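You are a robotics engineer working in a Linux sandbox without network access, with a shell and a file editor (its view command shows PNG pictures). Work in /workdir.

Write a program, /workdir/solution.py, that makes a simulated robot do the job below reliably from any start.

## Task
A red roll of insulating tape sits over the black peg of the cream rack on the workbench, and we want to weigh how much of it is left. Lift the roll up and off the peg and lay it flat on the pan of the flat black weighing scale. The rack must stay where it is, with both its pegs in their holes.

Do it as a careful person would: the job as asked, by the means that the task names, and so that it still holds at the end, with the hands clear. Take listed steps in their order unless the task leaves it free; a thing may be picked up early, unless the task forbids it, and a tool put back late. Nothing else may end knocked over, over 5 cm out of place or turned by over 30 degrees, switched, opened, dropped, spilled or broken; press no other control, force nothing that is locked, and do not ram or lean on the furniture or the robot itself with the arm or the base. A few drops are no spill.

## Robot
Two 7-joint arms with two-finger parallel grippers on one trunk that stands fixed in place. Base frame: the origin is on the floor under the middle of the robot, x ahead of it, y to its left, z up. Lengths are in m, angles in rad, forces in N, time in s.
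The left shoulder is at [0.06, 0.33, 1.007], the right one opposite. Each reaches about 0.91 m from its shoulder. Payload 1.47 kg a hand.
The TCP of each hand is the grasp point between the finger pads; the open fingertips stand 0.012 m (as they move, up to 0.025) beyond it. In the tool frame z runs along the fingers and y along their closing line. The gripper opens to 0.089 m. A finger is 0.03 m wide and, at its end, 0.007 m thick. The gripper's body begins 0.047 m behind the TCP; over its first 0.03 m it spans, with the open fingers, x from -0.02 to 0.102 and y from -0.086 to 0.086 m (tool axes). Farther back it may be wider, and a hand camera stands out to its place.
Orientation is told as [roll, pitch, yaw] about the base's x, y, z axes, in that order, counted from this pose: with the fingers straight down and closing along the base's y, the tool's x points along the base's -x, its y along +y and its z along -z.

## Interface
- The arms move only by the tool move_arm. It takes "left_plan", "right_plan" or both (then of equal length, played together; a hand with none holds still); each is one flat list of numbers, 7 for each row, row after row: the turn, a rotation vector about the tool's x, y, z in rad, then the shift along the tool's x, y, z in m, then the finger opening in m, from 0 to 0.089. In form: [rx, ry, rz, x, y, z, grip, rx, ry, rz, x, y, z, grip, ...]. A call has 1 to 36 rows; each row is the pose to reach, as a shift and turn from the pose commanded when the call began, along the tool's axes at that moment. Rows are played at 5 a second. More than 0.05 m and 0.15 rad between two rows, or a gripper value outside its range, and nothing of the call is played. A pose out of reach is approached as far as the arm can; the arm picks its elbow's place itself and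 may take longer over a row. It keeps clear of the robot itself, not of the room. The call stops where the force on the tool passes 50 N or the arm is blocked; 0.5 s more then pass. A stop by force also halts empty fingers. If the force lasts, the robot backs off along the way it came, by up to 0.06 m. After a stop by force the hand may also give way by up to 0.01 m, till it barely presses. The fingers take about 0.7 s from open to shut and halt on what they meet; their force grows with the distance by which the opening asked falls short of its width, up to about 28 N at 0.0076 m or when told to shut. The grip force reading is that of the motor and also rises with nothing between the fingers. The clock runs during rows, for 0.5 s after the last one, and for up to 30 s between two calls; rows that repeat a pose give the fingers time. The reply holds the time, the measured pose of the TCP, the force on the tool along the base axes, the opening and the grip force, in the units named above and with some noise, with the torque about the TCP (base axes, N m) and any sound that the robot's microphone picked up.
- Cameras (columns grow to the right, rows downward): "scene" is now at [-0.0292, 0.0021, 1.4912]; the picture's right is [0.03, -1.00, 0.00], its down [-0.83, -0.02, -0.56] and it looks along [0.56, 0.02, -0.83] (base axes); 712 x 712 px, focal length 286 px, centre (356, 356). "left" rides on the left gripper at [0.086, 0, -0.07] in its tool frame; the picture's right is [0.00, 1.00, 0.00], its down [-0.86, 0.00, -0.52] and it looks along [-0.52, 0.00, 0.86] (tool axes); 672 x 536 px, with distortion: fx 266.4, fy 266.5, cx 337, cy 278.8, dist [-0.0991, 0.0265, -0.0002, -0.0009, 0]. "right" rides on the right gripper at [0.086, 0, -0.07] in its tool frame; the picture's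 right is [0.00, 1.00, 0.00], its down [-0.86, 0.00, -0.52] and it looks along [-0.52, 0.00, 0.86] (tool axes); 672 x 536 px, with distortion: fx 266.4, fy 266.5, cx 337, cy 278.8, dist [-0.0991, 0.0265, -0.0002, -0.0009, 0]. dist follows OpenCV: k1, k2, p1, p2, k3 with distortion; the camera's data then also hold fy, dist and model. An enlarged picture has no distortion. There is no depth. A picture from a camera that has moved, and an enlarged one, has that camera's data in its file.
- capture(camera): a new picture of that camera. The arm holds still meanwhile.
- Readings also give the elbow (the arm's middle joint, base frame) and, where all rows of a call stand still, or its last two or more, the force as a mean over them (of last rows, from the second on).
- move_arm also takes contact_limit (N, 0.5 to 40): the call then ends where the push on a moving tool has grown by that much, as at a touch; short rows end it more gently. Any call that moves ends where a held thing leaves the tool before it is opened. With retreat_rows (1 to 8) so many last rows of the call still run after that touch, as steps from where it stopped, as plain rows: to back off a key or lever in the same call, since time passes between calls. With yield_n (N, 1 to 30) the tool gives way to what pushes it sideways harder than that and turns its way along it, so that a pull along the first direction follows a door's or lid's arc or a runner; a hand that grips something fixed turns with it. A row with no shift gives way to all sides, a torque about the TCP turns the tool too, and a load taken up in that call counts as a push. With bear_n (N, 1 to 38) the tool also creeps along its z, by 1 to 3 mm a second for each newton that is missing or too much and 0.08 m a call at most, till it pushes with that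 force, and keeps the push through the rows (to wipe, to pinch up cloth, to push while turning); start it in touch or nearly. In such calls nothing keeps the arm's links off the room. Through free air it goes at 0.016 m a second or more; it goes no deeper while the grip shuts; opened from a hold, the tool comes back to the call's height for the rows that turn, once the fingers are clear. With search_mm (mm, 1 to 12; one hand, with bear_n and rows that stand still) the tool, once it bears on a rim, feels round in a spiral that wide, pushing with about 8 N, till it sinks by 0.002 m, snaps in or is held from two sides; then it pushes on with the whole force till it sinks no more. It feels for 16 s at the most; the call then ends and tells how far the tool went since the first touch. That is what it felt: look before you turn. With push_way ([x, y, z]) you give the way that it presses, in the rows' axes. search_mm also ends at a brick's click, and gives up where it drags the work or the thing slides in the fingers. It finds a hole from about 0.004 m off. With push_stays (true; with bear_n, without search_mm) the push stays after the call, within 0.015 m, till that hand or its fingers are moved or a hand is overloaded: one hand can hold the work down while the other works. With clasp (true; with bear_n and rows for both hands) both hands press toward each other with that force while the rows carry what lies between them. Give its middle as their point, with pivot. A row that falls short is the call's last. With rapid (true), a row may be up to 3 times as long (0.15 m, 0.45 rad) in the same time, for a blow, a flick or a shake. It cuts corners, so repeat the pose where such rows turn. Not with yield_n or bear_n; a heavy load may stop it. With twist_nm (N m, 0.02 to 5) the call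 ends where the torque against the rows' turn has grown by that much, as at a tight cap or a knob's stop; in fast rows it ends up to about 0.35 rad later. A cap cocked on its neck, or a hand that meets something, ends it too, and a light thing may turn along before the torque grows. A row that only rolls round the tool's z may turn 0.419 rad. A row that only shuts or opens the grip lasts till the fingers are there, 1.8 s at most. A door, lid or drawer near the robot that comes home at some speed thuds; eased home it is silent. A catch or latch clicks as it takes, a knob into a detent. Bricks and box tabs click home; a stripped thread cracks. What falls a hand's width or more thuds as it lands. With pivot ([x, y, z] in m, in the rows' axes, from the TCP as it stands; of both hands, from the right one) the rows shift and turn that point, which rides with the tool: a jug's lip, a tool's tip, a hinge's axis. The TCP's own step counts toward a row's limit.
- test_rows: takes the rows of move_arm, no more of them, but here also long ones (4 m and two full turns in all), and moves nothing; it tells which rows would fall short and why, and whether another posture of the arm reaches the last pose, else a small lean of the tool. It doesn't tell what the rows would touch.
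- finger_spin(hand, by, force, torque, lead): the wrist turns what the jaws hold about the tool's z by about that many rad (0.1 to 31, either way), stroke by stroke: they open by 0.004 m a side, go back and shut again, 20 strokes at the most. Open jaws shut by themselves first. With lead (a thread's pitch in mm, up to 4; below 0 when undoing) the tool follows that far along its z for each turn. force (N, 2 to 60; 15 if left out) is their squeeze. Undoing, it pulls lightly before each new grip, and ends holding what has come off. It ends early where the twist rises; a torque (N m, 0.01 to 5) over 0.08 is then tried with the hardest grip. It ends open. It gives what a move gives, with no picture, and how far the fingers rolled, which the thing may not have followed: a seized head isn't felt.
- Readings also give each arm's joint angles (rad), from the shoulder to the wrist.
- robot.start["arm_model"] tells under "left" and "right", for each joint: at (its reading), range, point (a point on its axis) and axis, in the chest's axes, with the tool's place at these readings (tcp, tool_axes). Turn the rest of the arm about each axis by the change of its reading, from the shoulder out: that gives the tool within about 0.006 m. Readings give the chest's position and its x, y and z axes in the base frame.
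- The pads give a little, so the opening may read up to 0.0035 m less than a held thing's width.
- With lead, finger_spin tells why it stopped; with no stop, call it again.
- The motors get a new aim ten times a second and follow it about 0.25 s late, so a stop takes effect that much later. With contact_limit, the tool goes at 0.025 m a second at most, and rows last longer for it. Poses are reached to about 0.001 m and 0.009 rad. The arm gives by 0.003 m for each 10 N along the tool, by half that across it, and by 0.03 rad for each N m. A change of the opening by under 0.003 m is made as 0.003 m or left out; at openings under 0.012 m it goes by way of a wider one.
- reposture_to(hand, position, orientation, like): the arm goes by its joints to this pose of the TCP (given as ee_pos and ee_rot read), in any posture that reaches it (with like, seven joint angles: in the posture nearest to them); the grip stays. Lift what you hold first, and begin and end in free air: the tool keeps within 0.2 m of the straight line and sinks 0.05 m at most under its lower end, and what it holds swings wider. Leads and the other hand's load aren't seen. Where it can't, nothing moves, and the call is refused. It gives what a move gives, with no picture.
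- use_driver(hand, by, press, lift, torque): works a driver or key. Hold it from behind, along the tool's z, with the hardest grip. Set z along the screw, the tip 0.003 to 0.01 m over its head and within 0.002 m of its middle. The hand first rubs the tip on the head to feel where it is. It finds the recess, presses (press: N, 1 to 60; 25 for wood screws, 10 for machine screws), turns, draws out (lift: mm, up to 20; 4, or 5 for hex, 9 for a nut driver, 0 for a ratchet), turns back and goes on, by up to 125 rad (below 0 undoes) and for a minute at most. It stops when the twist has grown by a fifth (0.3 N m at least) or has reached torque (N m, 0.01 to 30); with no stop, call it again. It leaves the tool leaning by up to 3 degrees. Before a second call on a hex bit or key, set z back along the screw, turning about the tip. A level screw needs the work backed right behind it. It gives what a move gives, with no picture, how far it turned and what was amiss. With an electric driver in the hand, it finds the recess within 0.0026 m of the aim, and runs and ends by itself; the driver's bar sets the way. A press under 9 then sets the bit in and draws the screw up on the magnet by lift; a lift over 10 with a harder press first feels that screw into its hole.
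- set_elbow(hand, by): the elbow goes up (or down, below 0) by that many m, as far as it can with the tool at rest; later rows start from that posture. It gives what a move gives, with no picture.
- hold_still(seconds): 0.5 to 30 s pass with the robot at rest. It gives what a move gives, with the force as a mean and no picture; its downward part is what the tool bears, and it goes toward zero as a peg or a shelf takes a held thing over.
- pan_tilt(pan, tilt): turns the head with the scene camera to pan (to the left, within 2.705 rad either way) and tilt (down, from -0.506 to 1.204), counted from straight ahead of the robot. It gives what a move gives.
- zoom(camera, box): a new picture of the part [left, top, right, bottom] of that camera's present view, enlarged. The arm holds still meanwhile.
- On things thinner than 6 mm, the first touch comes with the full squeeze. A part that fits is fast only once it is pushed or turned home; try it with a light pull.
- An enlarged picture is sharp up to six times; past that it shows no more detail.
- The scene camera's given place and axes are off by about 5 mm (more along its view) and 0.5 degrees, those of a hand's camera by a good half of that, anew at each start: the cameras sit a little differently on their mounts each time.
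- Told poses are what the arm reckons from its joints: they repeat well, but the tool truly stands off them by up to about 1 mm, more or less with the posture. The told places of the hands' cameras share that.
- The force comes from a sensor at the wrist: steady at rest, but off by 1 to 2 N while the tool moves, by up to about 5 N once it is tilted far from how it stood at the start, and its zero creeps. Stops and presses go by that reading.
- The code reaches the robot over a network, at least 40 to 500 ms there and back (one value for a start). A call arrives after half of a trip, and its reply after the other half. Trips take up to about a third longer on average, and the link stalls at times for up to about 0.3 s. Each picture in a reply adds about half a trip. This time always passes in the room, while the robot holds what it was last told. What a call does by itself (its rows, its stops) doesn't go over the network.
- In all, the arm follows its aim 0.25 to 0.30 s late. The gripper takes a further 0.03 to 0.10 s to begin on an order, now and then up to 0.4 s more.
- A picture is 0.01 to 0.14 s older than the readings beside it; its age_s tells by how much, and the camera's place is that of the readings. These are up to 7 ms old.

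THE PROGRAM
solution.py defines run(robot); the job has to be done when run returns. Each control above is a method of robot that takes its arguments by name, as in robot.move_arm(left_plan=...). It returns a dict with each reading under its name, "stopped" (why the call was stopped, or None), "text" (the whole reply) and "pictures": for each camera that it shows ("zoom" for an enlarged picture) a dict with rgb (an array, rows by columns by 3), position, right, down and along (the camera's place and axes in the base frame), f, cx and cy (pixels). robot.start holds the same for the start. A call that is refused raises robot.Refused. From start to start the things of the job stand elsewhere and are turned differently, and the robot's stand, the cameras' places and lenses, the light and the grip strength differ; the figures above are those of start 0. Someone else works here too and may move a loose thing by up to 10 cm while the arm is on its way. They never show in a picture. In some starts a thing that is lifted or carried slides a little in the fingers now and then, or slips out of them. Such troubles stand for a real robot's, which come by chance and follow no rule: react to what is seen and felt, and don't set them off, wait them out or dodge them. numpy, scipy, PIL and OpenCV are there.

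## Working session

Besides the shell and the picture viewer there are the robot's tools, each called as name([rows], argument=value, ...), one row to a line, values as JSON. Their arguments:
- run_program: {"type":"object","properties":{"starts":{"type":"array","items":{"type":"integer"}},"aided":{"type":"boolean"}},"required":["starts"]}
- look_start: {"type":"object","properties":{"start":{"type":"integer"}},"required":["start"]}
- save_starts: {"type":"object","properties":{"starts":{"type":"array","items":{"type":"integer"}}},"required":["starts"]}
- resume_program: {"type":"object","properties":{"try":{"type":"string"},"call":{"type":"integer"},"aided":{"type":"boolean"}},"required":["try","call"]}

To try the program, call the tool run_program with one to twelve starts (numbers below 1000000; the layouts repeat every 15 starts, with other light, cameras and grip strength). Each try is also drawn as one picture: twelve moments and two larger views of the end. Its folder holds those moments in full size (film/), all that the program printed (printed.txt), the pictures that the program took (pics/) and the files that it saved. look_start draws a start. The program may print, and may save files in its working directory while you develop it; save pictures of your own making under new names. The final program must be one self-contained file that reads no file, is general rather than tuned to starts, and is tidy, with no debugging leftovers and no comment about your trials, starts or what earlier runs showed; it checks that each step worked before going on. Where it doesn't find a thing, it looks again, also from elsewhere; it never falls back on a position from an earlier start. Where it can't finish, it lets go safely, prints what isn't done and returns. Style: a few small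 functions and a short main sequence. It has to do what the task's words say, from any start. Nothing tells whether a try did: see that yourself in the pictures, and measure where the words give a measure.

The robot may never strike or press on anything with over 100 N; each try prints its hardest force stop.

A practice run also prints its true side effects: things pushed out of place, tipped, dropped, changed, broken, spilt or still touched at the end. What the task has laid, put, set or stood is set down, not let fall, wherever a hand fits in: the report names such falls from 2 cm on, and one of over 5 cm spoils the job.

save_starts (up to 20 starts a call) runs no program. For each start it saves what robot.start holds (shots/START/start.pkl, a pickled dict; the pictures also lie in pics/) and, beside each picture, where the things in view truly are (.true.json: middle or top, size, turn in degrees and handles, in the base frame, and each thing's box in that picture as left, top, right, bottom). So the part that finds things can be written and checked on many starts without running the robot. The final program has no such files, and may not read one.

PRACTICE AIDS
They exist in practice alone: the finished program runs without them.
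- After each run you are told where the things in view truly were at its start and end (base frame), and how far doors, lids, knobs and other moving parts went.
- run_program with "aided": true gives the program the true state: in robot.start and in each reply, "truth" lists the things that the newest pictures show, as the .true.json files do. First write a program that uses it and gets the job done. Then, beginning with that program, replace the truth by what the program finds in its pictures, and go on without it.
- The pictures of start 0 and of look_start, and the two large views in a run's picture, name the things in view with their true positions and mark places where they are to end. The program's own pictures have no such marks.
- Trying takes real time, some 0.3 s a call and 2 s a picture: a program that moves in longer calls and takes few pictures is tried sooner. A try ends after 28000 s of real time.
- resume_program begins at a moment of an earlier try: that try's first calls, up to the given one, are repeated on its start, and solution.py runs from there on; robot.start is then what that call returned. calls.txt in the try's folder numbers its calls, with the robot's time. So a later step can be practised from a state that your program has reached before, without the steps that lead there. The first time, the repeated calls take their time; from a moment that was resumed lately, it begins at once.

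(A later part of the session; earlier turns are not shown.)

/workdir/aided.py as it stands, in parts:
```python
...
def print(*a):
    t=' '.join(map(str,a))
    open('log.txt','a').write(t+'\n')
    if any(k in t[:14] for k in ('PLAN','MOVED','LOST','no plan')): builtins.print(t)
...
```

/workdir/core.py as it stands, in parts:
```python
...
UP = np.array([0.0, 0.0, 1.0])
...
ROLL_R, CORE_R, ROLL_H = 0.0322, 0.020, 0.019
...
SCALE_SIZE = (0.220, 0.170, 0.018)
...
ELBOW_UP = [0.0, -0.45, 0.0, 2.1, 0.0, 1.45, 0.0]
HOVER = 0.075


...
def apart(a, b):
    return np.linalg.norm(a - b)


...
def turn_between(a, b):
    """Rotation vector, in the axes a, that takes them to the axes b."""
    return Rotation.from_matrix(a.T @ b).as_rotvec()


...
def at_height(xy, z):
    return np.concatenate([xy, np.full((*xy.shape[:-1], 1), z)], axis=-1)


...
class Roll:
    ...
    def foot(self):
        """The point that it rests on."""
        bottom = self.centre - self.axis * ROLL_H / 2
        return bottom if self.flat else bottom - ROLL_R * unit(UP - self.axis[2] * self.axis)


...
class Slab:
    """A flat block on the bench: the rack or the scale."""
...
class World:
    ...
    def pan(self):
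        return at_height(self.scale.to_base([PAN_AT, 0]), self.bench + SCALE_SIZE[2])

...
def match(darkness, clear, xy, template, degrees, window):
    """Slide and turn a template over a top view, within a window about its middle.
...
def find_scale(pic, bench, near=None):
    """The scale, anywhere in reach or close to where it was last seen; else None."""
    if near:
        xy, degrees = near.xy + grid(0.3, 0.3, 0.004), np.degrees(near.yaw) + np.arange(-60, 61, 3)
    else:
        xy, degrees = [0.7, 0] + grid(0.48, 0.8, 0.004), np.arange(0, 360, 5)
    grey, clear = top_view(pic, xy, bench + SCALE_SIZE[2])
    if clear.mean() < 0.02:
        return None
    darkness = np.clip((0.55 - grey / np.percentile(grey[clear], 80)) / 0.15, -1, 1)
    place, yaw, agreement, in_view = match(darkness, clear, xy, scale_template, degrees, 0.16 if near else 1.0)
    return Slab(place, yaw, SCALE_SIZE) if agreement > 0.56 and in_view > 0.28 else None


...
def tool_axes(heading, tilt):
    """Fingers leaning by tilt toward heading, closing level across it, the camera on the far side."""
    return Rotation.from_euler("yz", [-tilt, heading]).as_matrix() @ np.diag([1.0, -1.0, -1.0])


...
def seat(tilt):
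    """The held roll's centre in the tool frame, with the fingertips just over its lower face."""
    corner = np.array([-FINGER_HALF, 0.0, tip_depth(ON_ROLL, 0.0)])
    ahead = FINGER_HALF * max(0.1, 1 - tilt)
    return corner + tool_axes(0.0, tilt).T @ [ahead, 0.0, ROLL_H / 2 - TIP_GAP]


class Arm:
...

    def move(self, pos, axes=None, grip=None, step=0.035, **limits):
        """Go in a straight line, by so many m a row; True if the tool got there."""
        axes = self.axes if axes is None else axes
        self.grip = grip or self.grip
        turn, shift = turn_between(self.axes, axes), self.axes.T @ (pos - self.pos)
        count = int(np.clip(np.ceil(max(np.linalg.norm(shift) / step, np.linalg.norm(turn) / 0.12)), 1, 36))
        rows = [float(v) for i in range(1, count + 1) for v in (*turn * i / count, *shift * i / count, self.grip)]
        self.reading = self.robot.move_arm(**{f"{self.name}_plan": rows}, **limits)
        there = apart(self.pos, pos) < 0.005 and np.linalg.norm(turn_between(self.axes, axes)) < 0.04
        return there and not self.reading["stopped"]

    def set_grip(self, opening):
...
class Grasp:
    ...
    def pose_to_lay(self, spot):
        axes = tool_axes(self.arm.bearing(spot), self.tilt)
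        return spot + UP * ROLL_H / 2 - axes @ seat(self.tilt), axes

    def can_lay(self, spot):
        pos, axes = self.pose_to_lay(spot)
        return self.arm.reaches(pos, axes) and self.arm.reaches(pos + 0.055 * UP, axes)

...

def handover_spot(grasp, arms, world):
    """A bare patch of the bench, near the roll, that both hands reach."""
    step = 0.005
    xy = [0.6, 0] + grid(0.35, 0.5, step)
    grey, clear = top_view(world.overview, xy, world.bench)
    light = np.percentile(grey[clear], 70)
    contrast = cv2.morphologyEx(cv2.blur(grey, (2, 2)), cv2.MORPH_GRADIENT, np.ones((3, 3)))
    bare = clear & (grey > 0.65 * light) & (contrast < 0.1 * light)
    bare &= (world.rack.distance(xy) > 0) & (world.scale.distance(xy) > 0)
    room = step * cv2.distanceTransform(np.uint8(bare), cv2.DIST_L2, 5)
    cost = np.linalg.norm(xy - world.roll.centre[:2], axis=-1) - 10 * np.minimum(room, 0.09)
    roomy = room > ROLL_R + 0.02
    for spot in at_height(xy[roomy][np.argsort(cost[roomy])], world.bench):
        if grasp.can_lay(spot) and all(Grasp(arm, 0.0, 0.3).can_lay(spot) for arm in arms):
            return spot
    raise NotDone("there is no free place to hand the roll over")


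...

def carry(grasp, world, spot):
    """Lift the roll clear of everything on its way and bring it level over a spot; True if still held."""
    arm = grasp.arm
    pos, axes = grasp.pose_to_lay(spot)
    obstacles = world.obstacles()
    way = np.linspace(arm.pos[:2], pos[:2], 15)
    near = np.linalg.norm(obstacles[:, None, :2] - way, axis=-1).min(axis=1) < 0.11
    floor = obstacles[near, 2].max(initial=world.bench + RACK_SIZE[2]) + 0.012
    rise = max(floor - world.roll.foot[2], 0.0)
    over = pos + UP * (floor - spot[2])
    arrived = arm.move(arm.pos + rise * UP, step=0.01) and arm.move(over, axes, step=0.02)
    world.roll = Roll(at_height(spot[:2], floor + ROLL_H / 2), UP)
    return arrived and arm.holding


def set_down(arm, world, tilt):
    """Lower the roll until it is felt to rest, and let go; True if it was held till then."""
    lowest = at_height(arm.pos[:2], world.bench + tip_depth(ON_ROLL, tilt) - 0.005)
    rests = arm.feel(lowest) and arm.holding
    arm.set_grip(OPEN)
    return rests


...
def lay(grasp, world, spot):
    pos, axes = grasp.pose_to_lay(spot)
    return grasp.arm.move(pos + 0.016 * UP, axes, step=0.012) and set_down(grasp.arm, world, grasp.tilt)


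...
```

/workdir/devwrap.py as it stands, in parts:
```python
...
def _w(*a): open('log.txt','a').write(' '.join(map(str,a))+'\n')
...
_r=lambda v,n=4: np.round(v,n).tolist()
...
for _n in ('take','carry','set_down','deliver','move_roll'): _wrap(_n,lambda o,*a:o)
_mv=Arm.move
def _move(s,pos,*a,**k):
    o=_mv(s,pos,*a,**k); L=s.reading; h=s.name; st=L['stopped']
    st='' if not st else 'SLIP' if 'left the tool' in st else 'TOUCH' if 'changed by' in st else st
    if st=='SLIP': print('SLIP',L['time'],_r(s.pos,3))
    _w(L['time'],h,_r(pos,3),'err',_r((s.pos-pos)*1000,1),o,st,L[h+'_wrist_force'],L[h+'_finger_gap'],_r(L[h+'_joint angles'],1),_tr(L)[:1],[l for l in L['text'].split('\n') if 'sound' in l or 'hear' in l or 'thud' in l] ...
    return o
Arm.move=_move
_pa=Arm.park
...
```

run_program(starts=[54,55,56,57,58,59,60,61,62,63,64,65], aided=true)

```text
start 54: the program ran to its end; ended at 47 s after 27 calls; force stops 0; side effects: none; picture: runs/009_start54/film.png
truly, at the start (base frame, m): insulating tape roll middle [0.69, -0.079, 0.831], turned -90.0 degrees; bench scale pan top [0.738, 0.161, 0.818], turned -90.0 degrees; dowel pin middle [0.69, -0.079, 0.831], turned -90.0 degrees; pin rack middle [0.69, -0.079, 0.811], turned -90.0 degrees; dowel pin middle [0.69, -0.023, 0.831], turned -90.0 degrees; bench scale tare button middle [0.634, 0.106, 0.819], slid to -0.0 (shut 0.0, open 0.002); insulating tape roll middle [0.72, -0.259, 0.809], turned -90.0 degrees; bench scale middle [0.72, 0.161, 0.809], turned -90.0 degrees
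truly, at the end (base frame, m): insulating tape roll middle [0.741, 0.169, 0.827], turned -52.0 degrees; bench scale pan top [0.738, 0.161, 0.818], turned -90.0 degrees; insulating tape roll middle [0.72, -0.259, 0.809], turned -90.0 degrees
truly, parts that move: bench scale tare button slides from 0 (shut) to 2 (open) mm: -0 at the start, -0 to -0 on the way, -0 at the end; vise release button slides from 0 (shut) to 6 (open) mm: -0 at the start, -0 to -0 on the way, -0 at the end
Done: the red roll lies flat on the pan of the scale.

start 55: the program ran to its end; ended at 43 s after 27 calls; force stops 0; side effects: none; picture: runs/009_start55/film.png
truly, at the start (base frame, m): insulating tape roll middle [0.562, -0.13, 0.831], turned -90.0 degrees; bench scale pan top [0.61, 0.11, 0.818], turned -90.0 degrees; bench scale tare button middle [0.506, 0.055, 0.819], slid to -0.0 (shut 0.0, open 0.002); bench scale middle [0.592, 0.11, 0.809], turned -90.0 degrees; dowel pin middle [0.562, -0.13, 0.831], turned -90.0 degrees; dowel pin middle [0.562, -0.074, 0.831], turned -90.0 degrees; pin rack middle [0.562, -0.13, 0.811], turned -90.0 degrees; insulating tape roll middle [0.592, -0.31, 0.809], turned -90.0 degrees
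truly, at the end (base frame, m): insulating tape roll middle [0.612, 0.113, 0.827], turned -73.0 degrees; bench scale pan top [0.61, 0.11, 0.818], turned -90.0 degrees; insulating tape roll middle [0.592, -0.31, 0.809], turned -90.0 degrees; dowel pin middle [0.562, -0.13, 0.831], turned -90.0 degrees; pin rack middle [0.562, -0.13, 0.811], turned -90.0 degrees
truly, parts that move: bench scale tare button slides from 0 (shut) to 2 (open) mm: -0 at the start, -0 to -0 on the way, -0 at the end
Done: the red roll lies flat on the pan of the scale.

start 56: the program ran to its end; ended at 45 s after 27 calls; force stops 0; side effects: none; picture: runs/009_start56/film.png
truly, at the start (base frame, m): insulating tape roll middle [0.74, -0.323, 0.831], turned -90.0 degrees; bench scale pan top [0.788, -0.083, 0.818], turned -90.0 degrees; bench scale tare button middle [0.684, -0.138, 0.819], slid to -0.0 (shut 0.0, open 0.002); dowel pin middle [0.74, -0.323, 0.831], turned -90.0 degrees; pin rack middle [0.74, -0.323, 0.811], turned -90.0 degrees; dowel pin middle [0.74, -0.267, 0.831], turned -90.0 degrees; bench scale middle [0.77, -0.083, 0.809], turned -90.0 degrees; insulating tape roll middle [0.77, -0.503, 0.809], turned -90.0 degrees
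truly, at the end (base frame, m): insulating tape roll middle [0.793, -0.084, 0.827], turned -27.0 degrees; bench scale pan top [0.788, -0.083, 0.818], turned -90.0 degrees; dowel pin middle [0.74, -0.323, 0.831], turned -90.0 degrees; pin rack middle [0.74, -0.323, 0.811], turned -90.0 degrees; dowel pin middle [0.74, -0.267, 0.831], turned -90.0 degrees
truly, parts that move: bench scale tare button slides from 0 (shut) to 2 (open) mm: -0 at the start, -0 to -0 on the way, -0 at the end; vise release button slides from 0 (shut) to 6 (open) mm: -0 at the start, -0 to -0 on the way, -0 at the end; vise jaw slides from 0 (shut) to 97 (open) mm: 61.6 at the start, 61.6 to 61.6 on the way, 61.6 at the end; vise handle turns from 0 (shut) to 360 (open) degrees: 0 at the start, 0 to 0 on the way, 0 at the end
Done: the red roll lies flat on the pan of the scale.

start 57: the program ran to its end; ended at 45 s after 30 calls; force stops 0; side effects: none; picture: runs/009_start57/film.png
truly, at the start (base frame, m): insulating tape roll middle [0.725, -0.08, 0.831], turned -90.0 degrees; bench scale pan top [0.773, 0.16, 0.818], turned -90.0 degrees; bench scale tare button middle [0.669, 0.105, 0.819], slid to -0.0 (shut 0.0, open 0.002); dowel pin middle [0.725, -0.08, 0.831], turned -90.0 degrees; bench scale middle [0.755, 0.16, 0.809], turned -90.0 degrees; pin rack middle [0.725, -0.08, 0.811], turned -90.0 degrees; dowel pin middle [0.725, -0.024, 0.831], turned -90.0 degrees; insulating tape roll middle [0.755, -0.26, 0.809], turned -90.0 degrees
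truly, at the end (base frame, m): insulating tape roll middle [0.775, 0.164, 0.827], turned -45.0 degrees; bench scale pan top [0.773, 0.16, 0.818], turned -90.0 degrees
truly, parts that move: bench scale tare button slides from 0 (shut) to 2 (open) mm: -0 at the start, -0 to -0 on the way, -0 at the end; vise release button slides from 0 (shut) to 6 (open) mm: -0 at the start, -0 to -0 on the way, -0 at the end; vise jaw slides from 0 (shut) to 97 (open) mm: 61.6 at the start, 61.6 to 61.6 on the way, 61.6 at the end
Done: the red roll lies flat on the pan of the scale.

start 58: the program ran to its end; ended at 41 s after 27 calls; force stops 0; side effects: none; picture: runs/009_start58/film.png
truly, at the start (base frame, m): insulating tape roll middle [0.518, -0.08, 0.831], turned -90.0 degrees; bench scale pan top [0.566, 0.16, 0.818], turned -90.0 degrees; dowel pin middle [0.518, -0.08, 0.831], turned -90.0 degrees; bench scale tare button middle [0.462, 0.105, 0.819], slid to -0.0 (shut 0.0, open 0.002); dowel pin middle [0.518, -0.024, 0.831], turned -90.0 degrees; pin rack middle [0.518, -0.08, 0.811], turned -90.0 degrees; bench scale middle [0.548, 0.16, 0.809], turned -90.0 degrees; insulating tape roll middle [0.548, -0.26, 0.809], turned -90.0 degrees
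truly, at the end (base frame, m): insulating tape roll middle [0.568, 0.161, 0.827], turned -70.0 degrees; bench scale pan top [0.566, 0.16, 0.818], turned -90.0 degrees; insulating tape roll middle [0.548, -0.26, 0.809], turned -90.0 degrees; bench scale middle [0.548, 0.16, 0.809], turned -90.0 degrees; bench scale tare button middle [0.462, 0.105, 0.819], slid to -0.0 (shut 0.0, open 0.002); dowel pin middle [0.518, -0.08, 0.831], turned -90.0 degrees; pin rack middle [0.518, -0.08, 0.811], turned -90.0 degrees
truly, parts that move: bench scale tare button slides from 0 (shut) to 2 (open) mm: -0 at the start, -0 to -0 on the way, -0 at the end
Done: the red roll lies flat on the pan of the scale.

start 59: the program ran to its end; ended at 83 s after 49 calls; force stops 0; side effects: none; picture: runs/009_start59/film.png
truly, at the start (base frame, m): insulating tape roll middle [0.813, -0.13, 0.831], turned -90.0 degrees; bench scale pan top [0.861, 0.11, 0.818], turned -90.0 degrees; bench scale tare button middle [0.757, 0.055, 0.819], slid to -0.0 (shut 0.0, open 0.002); dowel pin middle [0.813, -0.13, 0.831], turned -90.0 degrees; dowel pin middle [0.813, -0.074, 0.831], turned -90.0 degrees; pin rack middle [0.813, -0.13, 0.811], turned -90.0 degrees
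truly, at the end (base frame, m): insulating tape roll middle [0.865, 0.113, 0.827], turned -110.0 degrees; bench scale pan top [0.861, 0.11, 0.818], turned -90.0 degrees
truly, parts that move: bench scale tare button slides from 0 (shut) to 2 (open) mm: -0 at the start, -0 to -0 on the way, -0 at the end; vise release button slides from 0 (shut) to 6 (open) mm: -0 at the start, -0 to -0 on the way, -0 at the end; vise jaw slides from 0 (shut) to 97 (open) mm: 61.6 at the start, 61.6 to 61.6 on the way, 61.6 at the end; vise handle turns from 0 (shut) to 360 (open) degrees: 0 at the start, 0 to 0 on the way, 0 at the end; sash lever turns from 0 (shut) to 80 (open) degrees: -0 at the start, -0 to -0 on the way, -0 at the end; sash bolt slides from 0 (shut) to 22 (open) mm: -0 at the start, -0 to -0 on the way, -0 at the end
Done: the red roll lies flat on the pan of the scale.

start 60: the program ran to its end; ended at 49 s after 27 calls; force stops 0; side effects: none; picture: runs/009_start60/film.png
truly, at the start (base frame, m): insulating tape roll middle [0.583, -0.08, 0.831], turned -90.0 degrees; bench scale pan top [0.631, 0.16, 0.818], turned -90.0 degrees; bench scale tare button middle [0.527, 0.105, 0.819], slid to -0.0 (shut 0.0, open 0.002); bench scale middle [0.613, 0.16, 0.809], turned -90.0 degrees; dowel pin middle [0.583, -0.024, 0.831], turned -90.0 degrees; dowel pin middle [0.583, -0.08, 0.831], turned -90.0 degrees; pin rack middle [0.583, -0.08, 0.811], turned -90.0 degrees
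truly, at the end (base frame, m): insulating tape roll middle [0.636, 0.162, 0.827], turned -69.0 degrees; bench scale pan top [0.631, 0.16, 0.818], turned -90.0 degrees; insulating tape roll middle [0.613, -0.26, 0.809], turned -90.0 degrees; bench scale tare button middle [0.527, 0.105, 0.819], slid to -0.0 (shut 0.0, open 0.002); bench scale middle [0.613, 0.16, 0.809], turned -90.0 degrees
truly, parts that move: bench scale tare button slides from 0 (shut) to 2 (open) mm: -0 at the start, -0 to -0 on the way, -0 at the end
Done: the red roll lies flat on the pan of the scale.

start 61: the program ran to its end; ended at 40 s after 27 calls; force stops 0; side effects: none; picture: runs/009_start61/film.png
truly, at the start (base frame, m): insulating tape roll middle [0.69, -0.264, 0.831], turned -90.0 degrees; bench scale pan top [0.738, -0.024, 0.818], turned -90.0 degrees; bench scale tare button middle [0.634, -0.079, 0.819], slid to -0.0 (shut 0.0, open 0.002); bench scale middle [0.72, -0.024, 0.809], turned -90.0 degrees; dowel pin middle [0.69, -0.264, 0.831], turned -90.0 degrees; dowel pin middle [0.69, -0.208, 0.831], turned -90.0 degrees; pin rack middle [0.69, -0.264, 0.811], turned -90.0 degrees; test block middle [0.795, 0.29, 0.834], turned -102.0 degrees
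truly, at the end (base frame, m): insulating tape roll middle [0.728, -0.026, 0.827], turned -109.0 degrees; bench scale pan top [0.738, -0.024, 0.818], turned -90.0 degrees; dowel pin middle [0.69, -0.264, 0.831], turned -90.0 degrees; insulating tape roll middle [0.72, -0.444, 0.809], turned -90.0 degrees; pin rack middle [0.69, -0.264, 0.811], turned -90.0 degrees; dowel pin middle [0.69, -0.208, 0.831], turned -90.0 degrees
truly, parts that move: bench scale tare button slides from 0 (shut) to 2 (open) mm: -0 at the start, -0 to -0 on the way, -0 at the end; vise release button slides from 0 (shut) to 6 (open) mm: -0 at the start, -0 to -0 on the way, -0 at the end; vise jaw slides from 0 (shut) to 97 (open) mm: 61.6 at the start, 61.6 to 61.6 on the way, 61.6 at the end
Done: the red roll lies flat on the pan of the scale.

start 62: the program ran to its end; ended at 45 s after 27 calls; force stops 0; side effects: none; picture: runs/009_start62/film.png
truly, at the start (base frame, m): insulating tape roll middle [0.559, -0.13, 0.831], turned -90.0 degrees; bench scale pan top [0.607, 0.11, 0.818], turned -90.0 degrees; bench scale tare button middle [0.503, 0.055, 0.819], slid to -0.0 (shut 0.0, open 0.002); dowel pin middle [0.559, -0.13, 0.831], turned -90.0 degrees; bench scale middle [0.589, 0.11, 0.809], turned -90.0 degrees; dowel pin middle [0.559, -0.074, 0.831], turned -90.0 degrees; pin rack middle [0.559, -0.13, 0.811], turned -90.0 degrees; insulating tape roll middle [0.589, -0.31, 0.809], turned -90.0 degrees
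truly, at the end (base frame, m): insulating tape roll middle [0.611, 0.112, 0.827], turned -69.0 degrees; bench scale pan top [0.607, 0.11, 0.818], turned -90.0 degrees; insulating tape roll middle [0.589, -0.31, 0.809], turned -90.0 degrees; dowel pin middle [0.559, -0.13, 0.831], turned -90.0 degrees; pin rack middle [0.559, -0.13, 0.811], turned -90.0 degrees
truly, parts that move: bench scale tare button slides from 0 (shut) to 2 (open) mm: -0 at the start, -0 to -0 on the way, -0 at the end
Done: the red roll lies flat on the pan of the scale.

start 63: the program ran to its end; ended at 45 s after 27 calls; force stops 0; side effects: none; picture: runs/009_start63/film.png
truly, at the start (base frame, m): insulating tape roll middle [0.74, -0.24, 0.831], turned -90.0 degrees; bench scale pan top [0.788, 0.0, 0.818], turned -90.0 degrees; bench scale tare button middle [0.684, -0.055, 0.819], slid to -0.0 (shut 0.0, open 0.002); dowel pin middle [0.74, -0.24, 0.831], turned -90.0 degrees; dowel pin middle [0.74, -0.184, 0.831], turned -90.0 degrees
truly, at the end (base frame, m): insulating tape roll middle [0.788, 0.004, 0.827], turned -124.0 degrees; bench scale pan top [0.788, 0.0, 0.818], turned -90.0 degrees
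truly, parts that move: bench scale tare button slides from 0 (shut) to 2 (open) mm: -0 at the start, -0 to -0 on the way, -0 at the end; vise release button slides from 0 (shut) to 6 (open) mm: -0 at the start, -0 to -0 on the way, -0 at the end; vise jaw slides from 0 (shut) to 97 (open) mm: 61.6 at the start, 61.6 to 61.6 on the way, 61.6 at the end
Done: the red roll lies flat on the pan of the scale.

start 64: the program ran to its end; ended at 41 s after 27 calls; force stops 0; side effects: none; picture: runs/009_start64/film.png
truly, at the start (base frame, m): insulating tape roll middle [0.69, -0.252, 0.831], turned -90.0 degrees; bench scale pan top [0.738, -0.012, 0.818], turned -90.0 degrees; dowel pin middle [0.69, -0.252, 0.831], turned -90.0 degrees; dowel pin middle [0.69, -0.196, 0.831], turned -90.0 degrees; bench scale tare button middle [0.634, -0.067, 0.819], slid to -0.0 (shut 0.0, open 0.002); pin rack middle [0.69, -0.252, 0.811], turned -90.0 degrees; insulating tape roll middle [0.72, -0.432, 0.809], turned -90.0 degrees
truly, at the end (base frame, m): insulating tape roll middle [0.741, -0.007, 0.827], turned -115.0 degrees; bench scale pan top [0.738, -0.012, 0.818], turned -90.0 degrees; dowel pin middle [0.69, -0.252, 0.831], turned -90.0 degrees; insulating tape roll middle [0.72, -0.432, 0.809], turned -90.0 degrees; pin rack middle [0.69, -0.252, 0.811], turned -90.0 degrees; dowel pin middle [0.69, -0.196, 0.831], turned -90.0 degrees
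truly, parts that move: bench scale tare button slides from 0 (shut) to 2 (open) mm: -0 at the start, -0 to -0 on the way, -0 at the end; vise release button slides from 0 (shut) to 6 (open) mm: -0 at the start, -0 to -0 on the way, -0 at the end; vise jaw slides from 0 (shut) to 97 (open) mm: 61.6 at the start, 61.6 to 61.6 on the way, 61.6 at the end
Done: the red roll lies flat on the pan of the scale.

start 65: the program ran to its end; ended at 45 s after 27 calls; force stops 0; side effects: none; picture: runs/009_start65/film.png
truly, at the start (base frame, m): insulating tape roll middle [0.477, -0.08, 0.831], turned -90.0 degrees; bench scale pan top [0.525, 0.16, 0.818], turned -90.0 degrees; dowel pin middle [0.477, -0.08, 0.831], turned -90.0 degrees; pin rack middle [0.477, -0.08, 0.811], turned -90.0 degrees; dowel pin middle [0.477, -0.024, 0.831], turned -90.0 degrees; insulating tape roll middle [0.507, -0.26, 0.809], turned -90.0 degrees; bench scale tare button middle [0.421, 0.105, 0.819], slid to -0.0 (shut 0.0, open 0.002); bench scale middle [0.507, 0.16, 0.809], turned -90.0 degrees
truly, at the end (base frame, m): insulating tape roll middle [0.53, 0.163, 0.827], turned -65.0 degrees; bench scale pan top [0.525, 0.16, 0.818], turned -90.0 degrees; insulating tape roll middle [0.507, -0.26, 0.809], turned -90.0 degrees; bench scale middle [0.507, 0.16, 0.809], turned -90.0 degrees; bench scale tare button middle [0.421, 0.105, 0.819], slid to -0.0 (shut 0.0, open 0.002); test block middle [0.745, 0.39, 0.834], turned -102.0 degrees; dowel pin middle [0.477, -0.08, 0.831], turned -90.0 degrees; pin rack middle [0.477, -0.08, 0.811], turned -90.0 degrees
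truly, parts that move: bench scale tare button slides from 0 (shut) to 2 (open) mm: -0 at the start, -0 to -0 on the way, -0 at the end
Done: the red roll lies flat on the pan of the scale.
```

```bash
cd /workdir && python3 -c "
from PIL import Image
ims=[Image.open('runs/007_start40/pics/'+n).convert('RGB').resize((500,500)) for n in ('013_zoom.png','036_zoom.png','057_zoom.png')]
W=Image.new('RGB',(1500,500))
for i,m in enumerate(ims): W.paste(m,(500*i,0))
W.save('flip_compare.png')"
```

```text
(no output)
```

View /workdir/flip_compare.png

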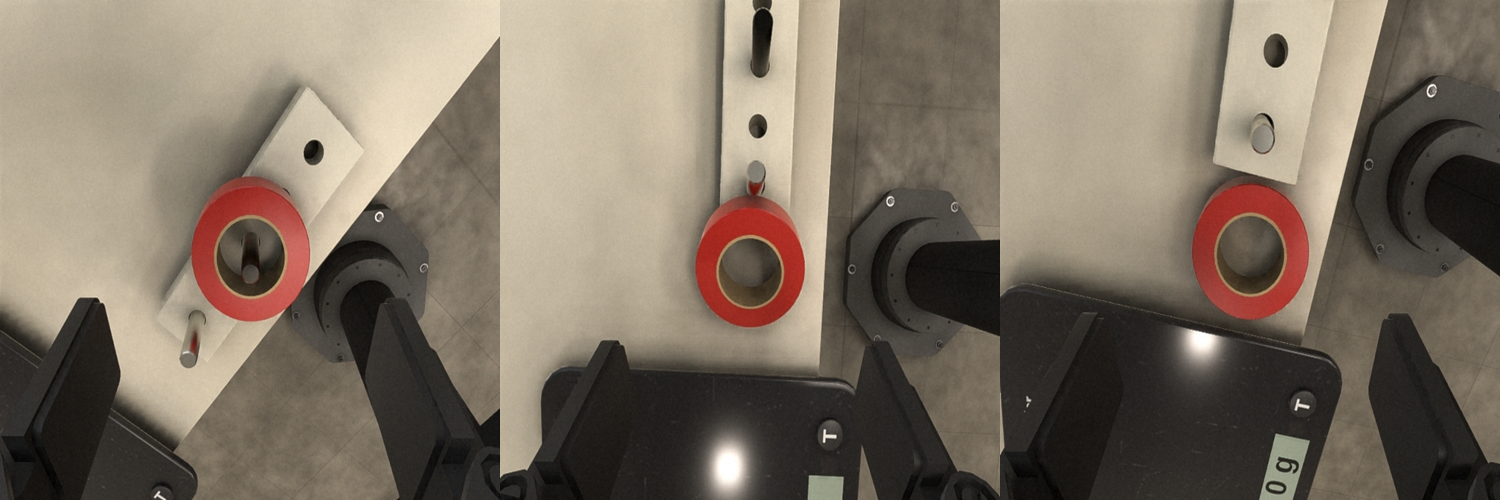

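```bash
cd /workdir && cat > an.py <<'EOF'
import re,glob,sys,numpy as np
for f in sorted(sum((glob.glob(f'runs/{p}_*/log.txt') for p in sys.argv[1:]),[])):
    L=open(f).read().split('\n'); out=[]; base=None; tilt=None; last=None
    for i,l in enumerate(L):
        m=re.match(r"[\d.]+ (left|right) (\[.*?\]) err (\[.*?\]) .*?\] ([\d.]+) \[.*\('roll', (\[.*?\]), (\d+)\)",l)
        if m:
            tcp=np.array(eval(m[2]))+np.array(eval(m[3]))/1000; last=(tcp,np.array(eval(m[5])),int(m[6]),float(m[4]))
        if 'choose_grasp' in l: tilt=re.search(r", ([\d.]+)\], 'merit",l)[1]
        if 'take True' in l: base=last
        if 'carry True' in l:
            out.append(f"tilt {tilt} z {last[1][2]:.3f} slide {1000*((last[0][2]-last[1][2])-(base[0][2]-base[1][2])):.0f}mm lean {last[2]} gap {last[3]}")
            if 'capture' in L[i+1]: out[-1]+=' '+L[i+2].split('],',1)[1]
    print(f.split('/')[1],' | '.join(out))
EOF
python3 an.py 005 006 007 008 009
```

```text
005_start10 tilt 0.0 z 0.877 slide 1mm lean 1 gap 0.0647  [0.0, 0.68, 0.45]) | tilt 0.0 z 0.843 slide 1mm lean 1 gap 0.0647  [0.0, 0.69, 0.43])
005_start11 tilt 20.0 z 0.877 slide -0mm lean 0 gap 0.066  [0.0, 0.93, 0.41])
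005_start2 tilt 0.0 z 0.876 slide 1mm lean 0 gap 0.0645  [0.0, 0.81, 0.47])
005_start7 tilt 30.0 z 0.877 slide -0mm lean 0 gap 0.0659 | tilt 40.0 z 0.844 slide 1mm lean 1 gap 0.0628  [0.0, 0.97, 0.36])
006_start15 tilt 0.0 z 0.878 slide -0mm lean 0 gap 0.0637  [-0.05, 0.77, 0.46])
006_start16 tilt 20.0 z 0.878 slide 1mm lean 1 gap 0.0647  [-0.0, 0.86, 0.43])
006_start18 tilt 30.0 z 0.879 slide 0mm lean 1 gap 0.064  [-0.0, 0.86, 0.37])
006_start19 tilt 20.0 z 0.879 slide 0mm lean 0 gap 0.066  [0.0, 0.85, 0.41])
006_start20 tilt 0.0 z 0.878 slide 1mm lean 1 gap 0.0651  [0.0, 0.79, 0.48])
006_start21 tilt 20.0 z 0.877 slide 1mm lean 0 gap 0.066  [0.0, 0.82, 0.43])
006_start23 tilt 10.0 z 0.877 slide 1mm lean 0 gap 0.066  [0.0, 0.84, 0.48])
006_start24 tilt 20.0 z 0.878 slide 0mm lean 0 gap 0.0655  [0.0, 0.85, 0.37])
006_start25 tilt 0.0 z 0.876 slide 0mm lean 0 gap 0.0647  [-0.05, 0.79, 0.46])
006_start27 tilt 25.0 z 0.878 slide -1mm lean 0 gap 0.0659  [0.0, 0.91, 0.4])
006_start28 tilt 0.0 z 0.878 slide 1mm lean 0 gap 0.064  [0.0, 0.8, 0.47])
006_start29 tilt 40.0 z 0.878 slide 0mm lean 0 gap 0.066  [0.0, 0.89, 0.33])
007_start30 tilt 0.0 z 0.877 slide 1mm lean 0 gap 0.0632  [0.0, 0.83, 0.46])
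007_start31 tilt 20.0 z 0.872 slide 6mm lean 3 gap 0.0628  [0.0, 0.9, 0.42])
007_start32 tilt 0.0 z 0.878 slide 0mm lean 0 gap 0.0645  [0.0, 0.79, 0.44])
007_start33 tilt 30.0 z 0.878 slide 1mm lean 0 gap 0.0655  [0.0, 0.88, 0.36])
007_start34 tilt 20.0 z 0.877 slide 1mm lean 1 gap 0.0655  [0.0, 0.87, 0.41])
007_start35 tilt 0.0 z 0.876 slide 1mm lean 0 gap 0.0652  [0.0, 0.73, 0.5])
007_start36 tilt 20.0 z 0.879 slide 2mm lean 2 gap 0.0653  [0.0, 0.9, 0.39])
007_start37 tilt 45.0 z 0.878 slide 0mm lean 1 gap 0.0627  [0.0, 0.96, 0.29])
007_start38 tilt 10.0 z 0.878 slide 2mm lean 0 gap 0.0656  [0.0, 0.76, 0.45])
007_start39 tilt 20.0 z 0.876 slide 1mm lean 0 gap 0.0648  [0.0, 0.85, 0.39])
007_start40 tilt 10.0 z 0.876 slide 1mm lean 180 gap 0.064  [0.0, 0.84, 0.43])
007_start41 tilt 20.0 z 0.878 slide -0mm lean 1 gap 0.066  [0.0, 0.92, 0.44])
008_start42 tilt 25.0 z 0.877 slide 1mm lean 1 gap 0.0653  [0.0, 0.9, 0.36])
008_start43 tilt 0.0 z 0.877 slide 1mm lean 0 gap 0.0628  [0.0, 0.79, 0.47])
008_start44 tilt 35.0 z 0.877 slide 1mm lean 0 gap 0.0657 | tilt 35.0 z 0.842 slide 1mm lean 0 gap 0.0652  [0.0, 0.88, 0.35])
008_start45 tilt 0.0 z 0.843 slide 1mm lean 0 gap 0.0648  [0.0, 0.76, 0.43])
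008_start46 tilt 20.0 z 0.878 slide -1mm lean 1 gap 0.0656  [0.0, 0.91, 0.4])
008_start47 tilt 0.0 z 0.876 slide 2mm lean 0 gap 0.0629  [0.0, 0.81, 0.47])
008_start48 tilt 25.0 z 0.877 slide 1mm lean 0 gap 0.0655  [-0.0, 0.89, 0.39])
008_start49 tilt 20.0 z 0.878 slide 0mm lean 0 gap 0.066  [0.0, 0.84, 0.41])
008_start50 tilt 0.0 z 0.869 slide 10mm lean 1 gap 0.0653  [0.0, 0.73, 0.44])
008_start51 tilt 25.0 z 0.879 slide 1mm lean 1 gap 0.0655  [0.0, 0.92, 0.4])
008_start52 tilt 30.0 z 0.879 slide 0mm lean 0 gap 0.066 | tilt 40.0 z 0.876 slide 1mm lean 1 gap 0.0628  [0.0, 0.91, 0.33])
008_start53 tilt 10.0 z 0.877 slide 0mm lean 0 gap 0.066  [-0.0, 0.79, 0.49])
009_start54 tilt 20.0 z 0.877 slide 0mm lean 0 gap 0.066  [0.0, 0.88, 0.42])
009_start55 tilt 0.0 z 0.878 slide 1mm lean 0 gap 0.0636  [0.0, 0.79, 0.46])
009_start56 tilt 20.0 z 0.878 slide 1mm lean 1 gap 0.0653  [0.0, 0.87, 0.36])
009_start57 tilt 25.0 z 0.876 slide 1mm lean 1 gap 0.0656  [0.0, 0.91, 0.39])
009_start58 tilt 0.0 z 0.877 slide 2mm lean 0 gap 0.0637  [0.0, 0.86, 0.47])
009_start59 tilt 30.0 z 0.877 slide 0mm lean 1 gap 0.0657 | tilt 40.0 z 0.876 slide 0mm lean 0 gap 0.0639  [0.0, 0.88, 0.34])
009_start60 tilt 0.0 z 0.877 slide 0mm lean 0 gap 0.0631  [-0.05, 0.8, 0.46])
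009_start61 tilt 10.0 z 0.879 slide 0mm lean 0 gap 0.0648  [0.0, 0.82, 0.51])
009_start62 tilt 0.0 z 0.877 slide 1mm lean 0 gap 0.0649  [0.0, 0.84, 0.47])
009_start63 tilt 30.0 z 0.879 slide -1mm lean 1 gap 0.0657  [0.0, 0.94, 0.39])
009_start64 tilt 20.0 z 0.877 slide -0mm lean 0 gap 0.0659  [0.0, 0.87, 0.43])
009_start65 tilt 0.0 z 0.878 slide 0mm lean 0 gap 0.0653  [-0.05, 0.69, 0.45])
```

```bash
cd /workdir && cp core.py core_v1.py && python3 - <<'EOF'
s=open('core.py').read()
def rep(a,b):
    global s
    assert s.count(a)==1,(s.count(a),a)
    s=s.replace(a,b)

rep("HOVER = 0.075\n","HOVER, HEADROOM = 0.075, 0.018\n")

rep('''    return Slab(place, yaw, SCALE_SIZE) if agreement > 0.56 and in_view > 0.28 else None
''','''    plain = agreement > 0.56 and in_view > 0.28
    as_expected = near and apart(place, near.xy) < 0.03 and abs(yaw - near.yaw) < 0.12
    return Slab(place, yaw, SCALE_SIZE) if plain or (as_expected and agreement > 0.42 and in_view > 0.2) else None
''')

rep('''    def move(self, pos, axes=None, grip=None, step=0.035, **limits):
        """Go in a straight line, by so many m a row; True if the tool got there."""
        axes = self.axes if axes is None else axes
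        self.grip = grip or self.grip
        turn, shift = turn_between(self.axes, axes), self.axes.T @ (pos - self.pos)
        count = int(np.clip(np.ceil(max(np.linalg.norm(shift) / step, np.linalg.norm(turn) / 0.12)), 1, 36))
        rows = [float(v) for i in range(1, count + 1) for v in (*turn * i / count, *shift * i / count, self.grip)]
        self.reading = self.robot.move_arm(**{f"{self.name}_plan": rows}, **limits)
        there = apart(self.pos, pos) < 0.005 and np.linalg.norm(turn_between(self.axes, axes)) < 0.04
        return there and not self.reading["stopped"]
''','''    def way_to(self, pos, axes, step):
        """Poses on the straight line to a goal, so many m apart."""
        turn, shift = turn_between(self.axes, axes), pos - self.pos
        count = int(np.clip(np.ceil(max(np.linalg.norm(shift) / step, np.linalg.norm(turn) / 0.12)), 1, 36))
        return [(self.pos + share * shift, self.axes @ Rotation.from_rotvec(share * turn).as_matrix())
                for share in np.arange(1, count + 1) / count]

    def follow(self, way, **limits):
        """Go through the poses, one a row; True if the tool got to the last."""
        rows = [[*turn_between(self.axes, axes), *(pos - self.pos) @ self.axes, self.grip] for pos, axes in way]
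        self.reading = self.robot.move_arm(**{f"{self.name}_plan": np.ravel(rows).tolist()}, **limits)
        pos, axes = way[-1]
        there = apart(self.pos, pos) < 0.005 and np.linalg.norm(turn_between(self.axes, axes)) < 0.04
        return there and not self.reading["stopped"]

    def move(self, pos, axes=None, grip=None, step=0.035, **limits):
        self.grip = grip or self.grip
        return self.follow(self.way_to(pos, self.axes if axes is None else axes, step), **limits)
''')

rep('''    def can_lay(self, spot):
''','''    def held_roll(self, pos, axes):
        return Roll(pos + axes @ seat(self.tilt), axes @ tool_axes(0.0, self.tilt).T @ UP)

    def can_lay(self, spot):
''')

rep('''def handover_spot(''','''def passing_height(grasp, pos, axes, world):
    """The tool's height at which the held roll and the fingers clear what stands at a place."""
    roll, obstacles = grasp.held_roll(pos, axes), world.obstacles()
    across = roll.centre + np.outer([-0.03, 0.0, 0.03], axes[:, 1])
    near = np.linalg.norm(obstacles[:, None, :2] - across[:, :2], axis=-1).min(axis=1) < ROLL_R + 0.014
    return pos[2] - roll.foot[2] + obstacles[near, 2].max(initial=world.pan[2]) + HEADROOM


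def handover_spot(''')

a=s.index("def carry("); b=s.index("def set_down(")
s=s[:a]+'''def carry(grasp, world, spot):
    """Lift the roll and bring it level over a spot, sinking once it is past the pegs; True if still held."""
    arm = grasp.arm
    way = arm.way_to(*grasp.pose_to_lay(spot), step=0.02)
    needed = [passing_height(grasp, pos, axes, world) for pos, axes in way]
    heights = [max(*needed, arm.pos[2])]
    for i in range(len(way)):
        heights.append(max(*needed[i:], heights[-1] - 0.012))
    way = [(at_height(pos[:2], z), axes) for (pos, axes), z in zip(way, heights[1:])]
    arrived = arm.move(at_height(arm.pos[:2], heights[0]), step=0.01) and arm.follow(way)
    world.roll = grasp.held_roll(arm.pos, arm.axes)
    return arrived and arm.holding


'''+s[b:]
rep("pos + 0.016 * UP, axes, step=0.012","pos + HEADROOM * UP, axes, step=0.012")
open('core.py','w').write(s)

d=open('devwrap.py').read()
d=d.replace("_mv=Arm.move\ndef _move(s,pos,*a,**k):\n    o=_mv(s,pos,*a,**k);","_mv=Arm.follow\ndef _move(s,way,**k):\n    pos=way[-1][0]\n    if np.ptp(np.diff([w[0][2] for w in way]+[way[-1][0][2]])[:-1].tolist() or [0])>0.002: _w('    profile',_r([w[0][2] for w in way],3))\n    o=_mv(s,way,**k);").replace("Arm.move=_move","Arm.follow=_move")
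open('devwrap.py','w').write(d)
EOF
cat core.py devwrap.py > solution.py && python3 -c "import solution" && grep -n "def _move" -A5 devwrap.py
```

```text
24:def _move(s,way,**k):
25-    pos=way[-1][0]
26-    if np.ptp(np.diff([w[0][2] for w in way]+[way[-1][0][2]])[:-1].tolist() or [0])>0.002: _w('    profile',_r([w[0][2] for w in way],3))
27-    o=_mv(s,way,**k); L=s.reading; h=s.name; st=L['stopped']
28-    st='' if not st else 'SLIP' if 'left the tool' in st else 'TOUCH' if 'changed by' in st else st
29-    if st=='SLIP': print('SLIP',L['time'],_r(s.pos,3))
```

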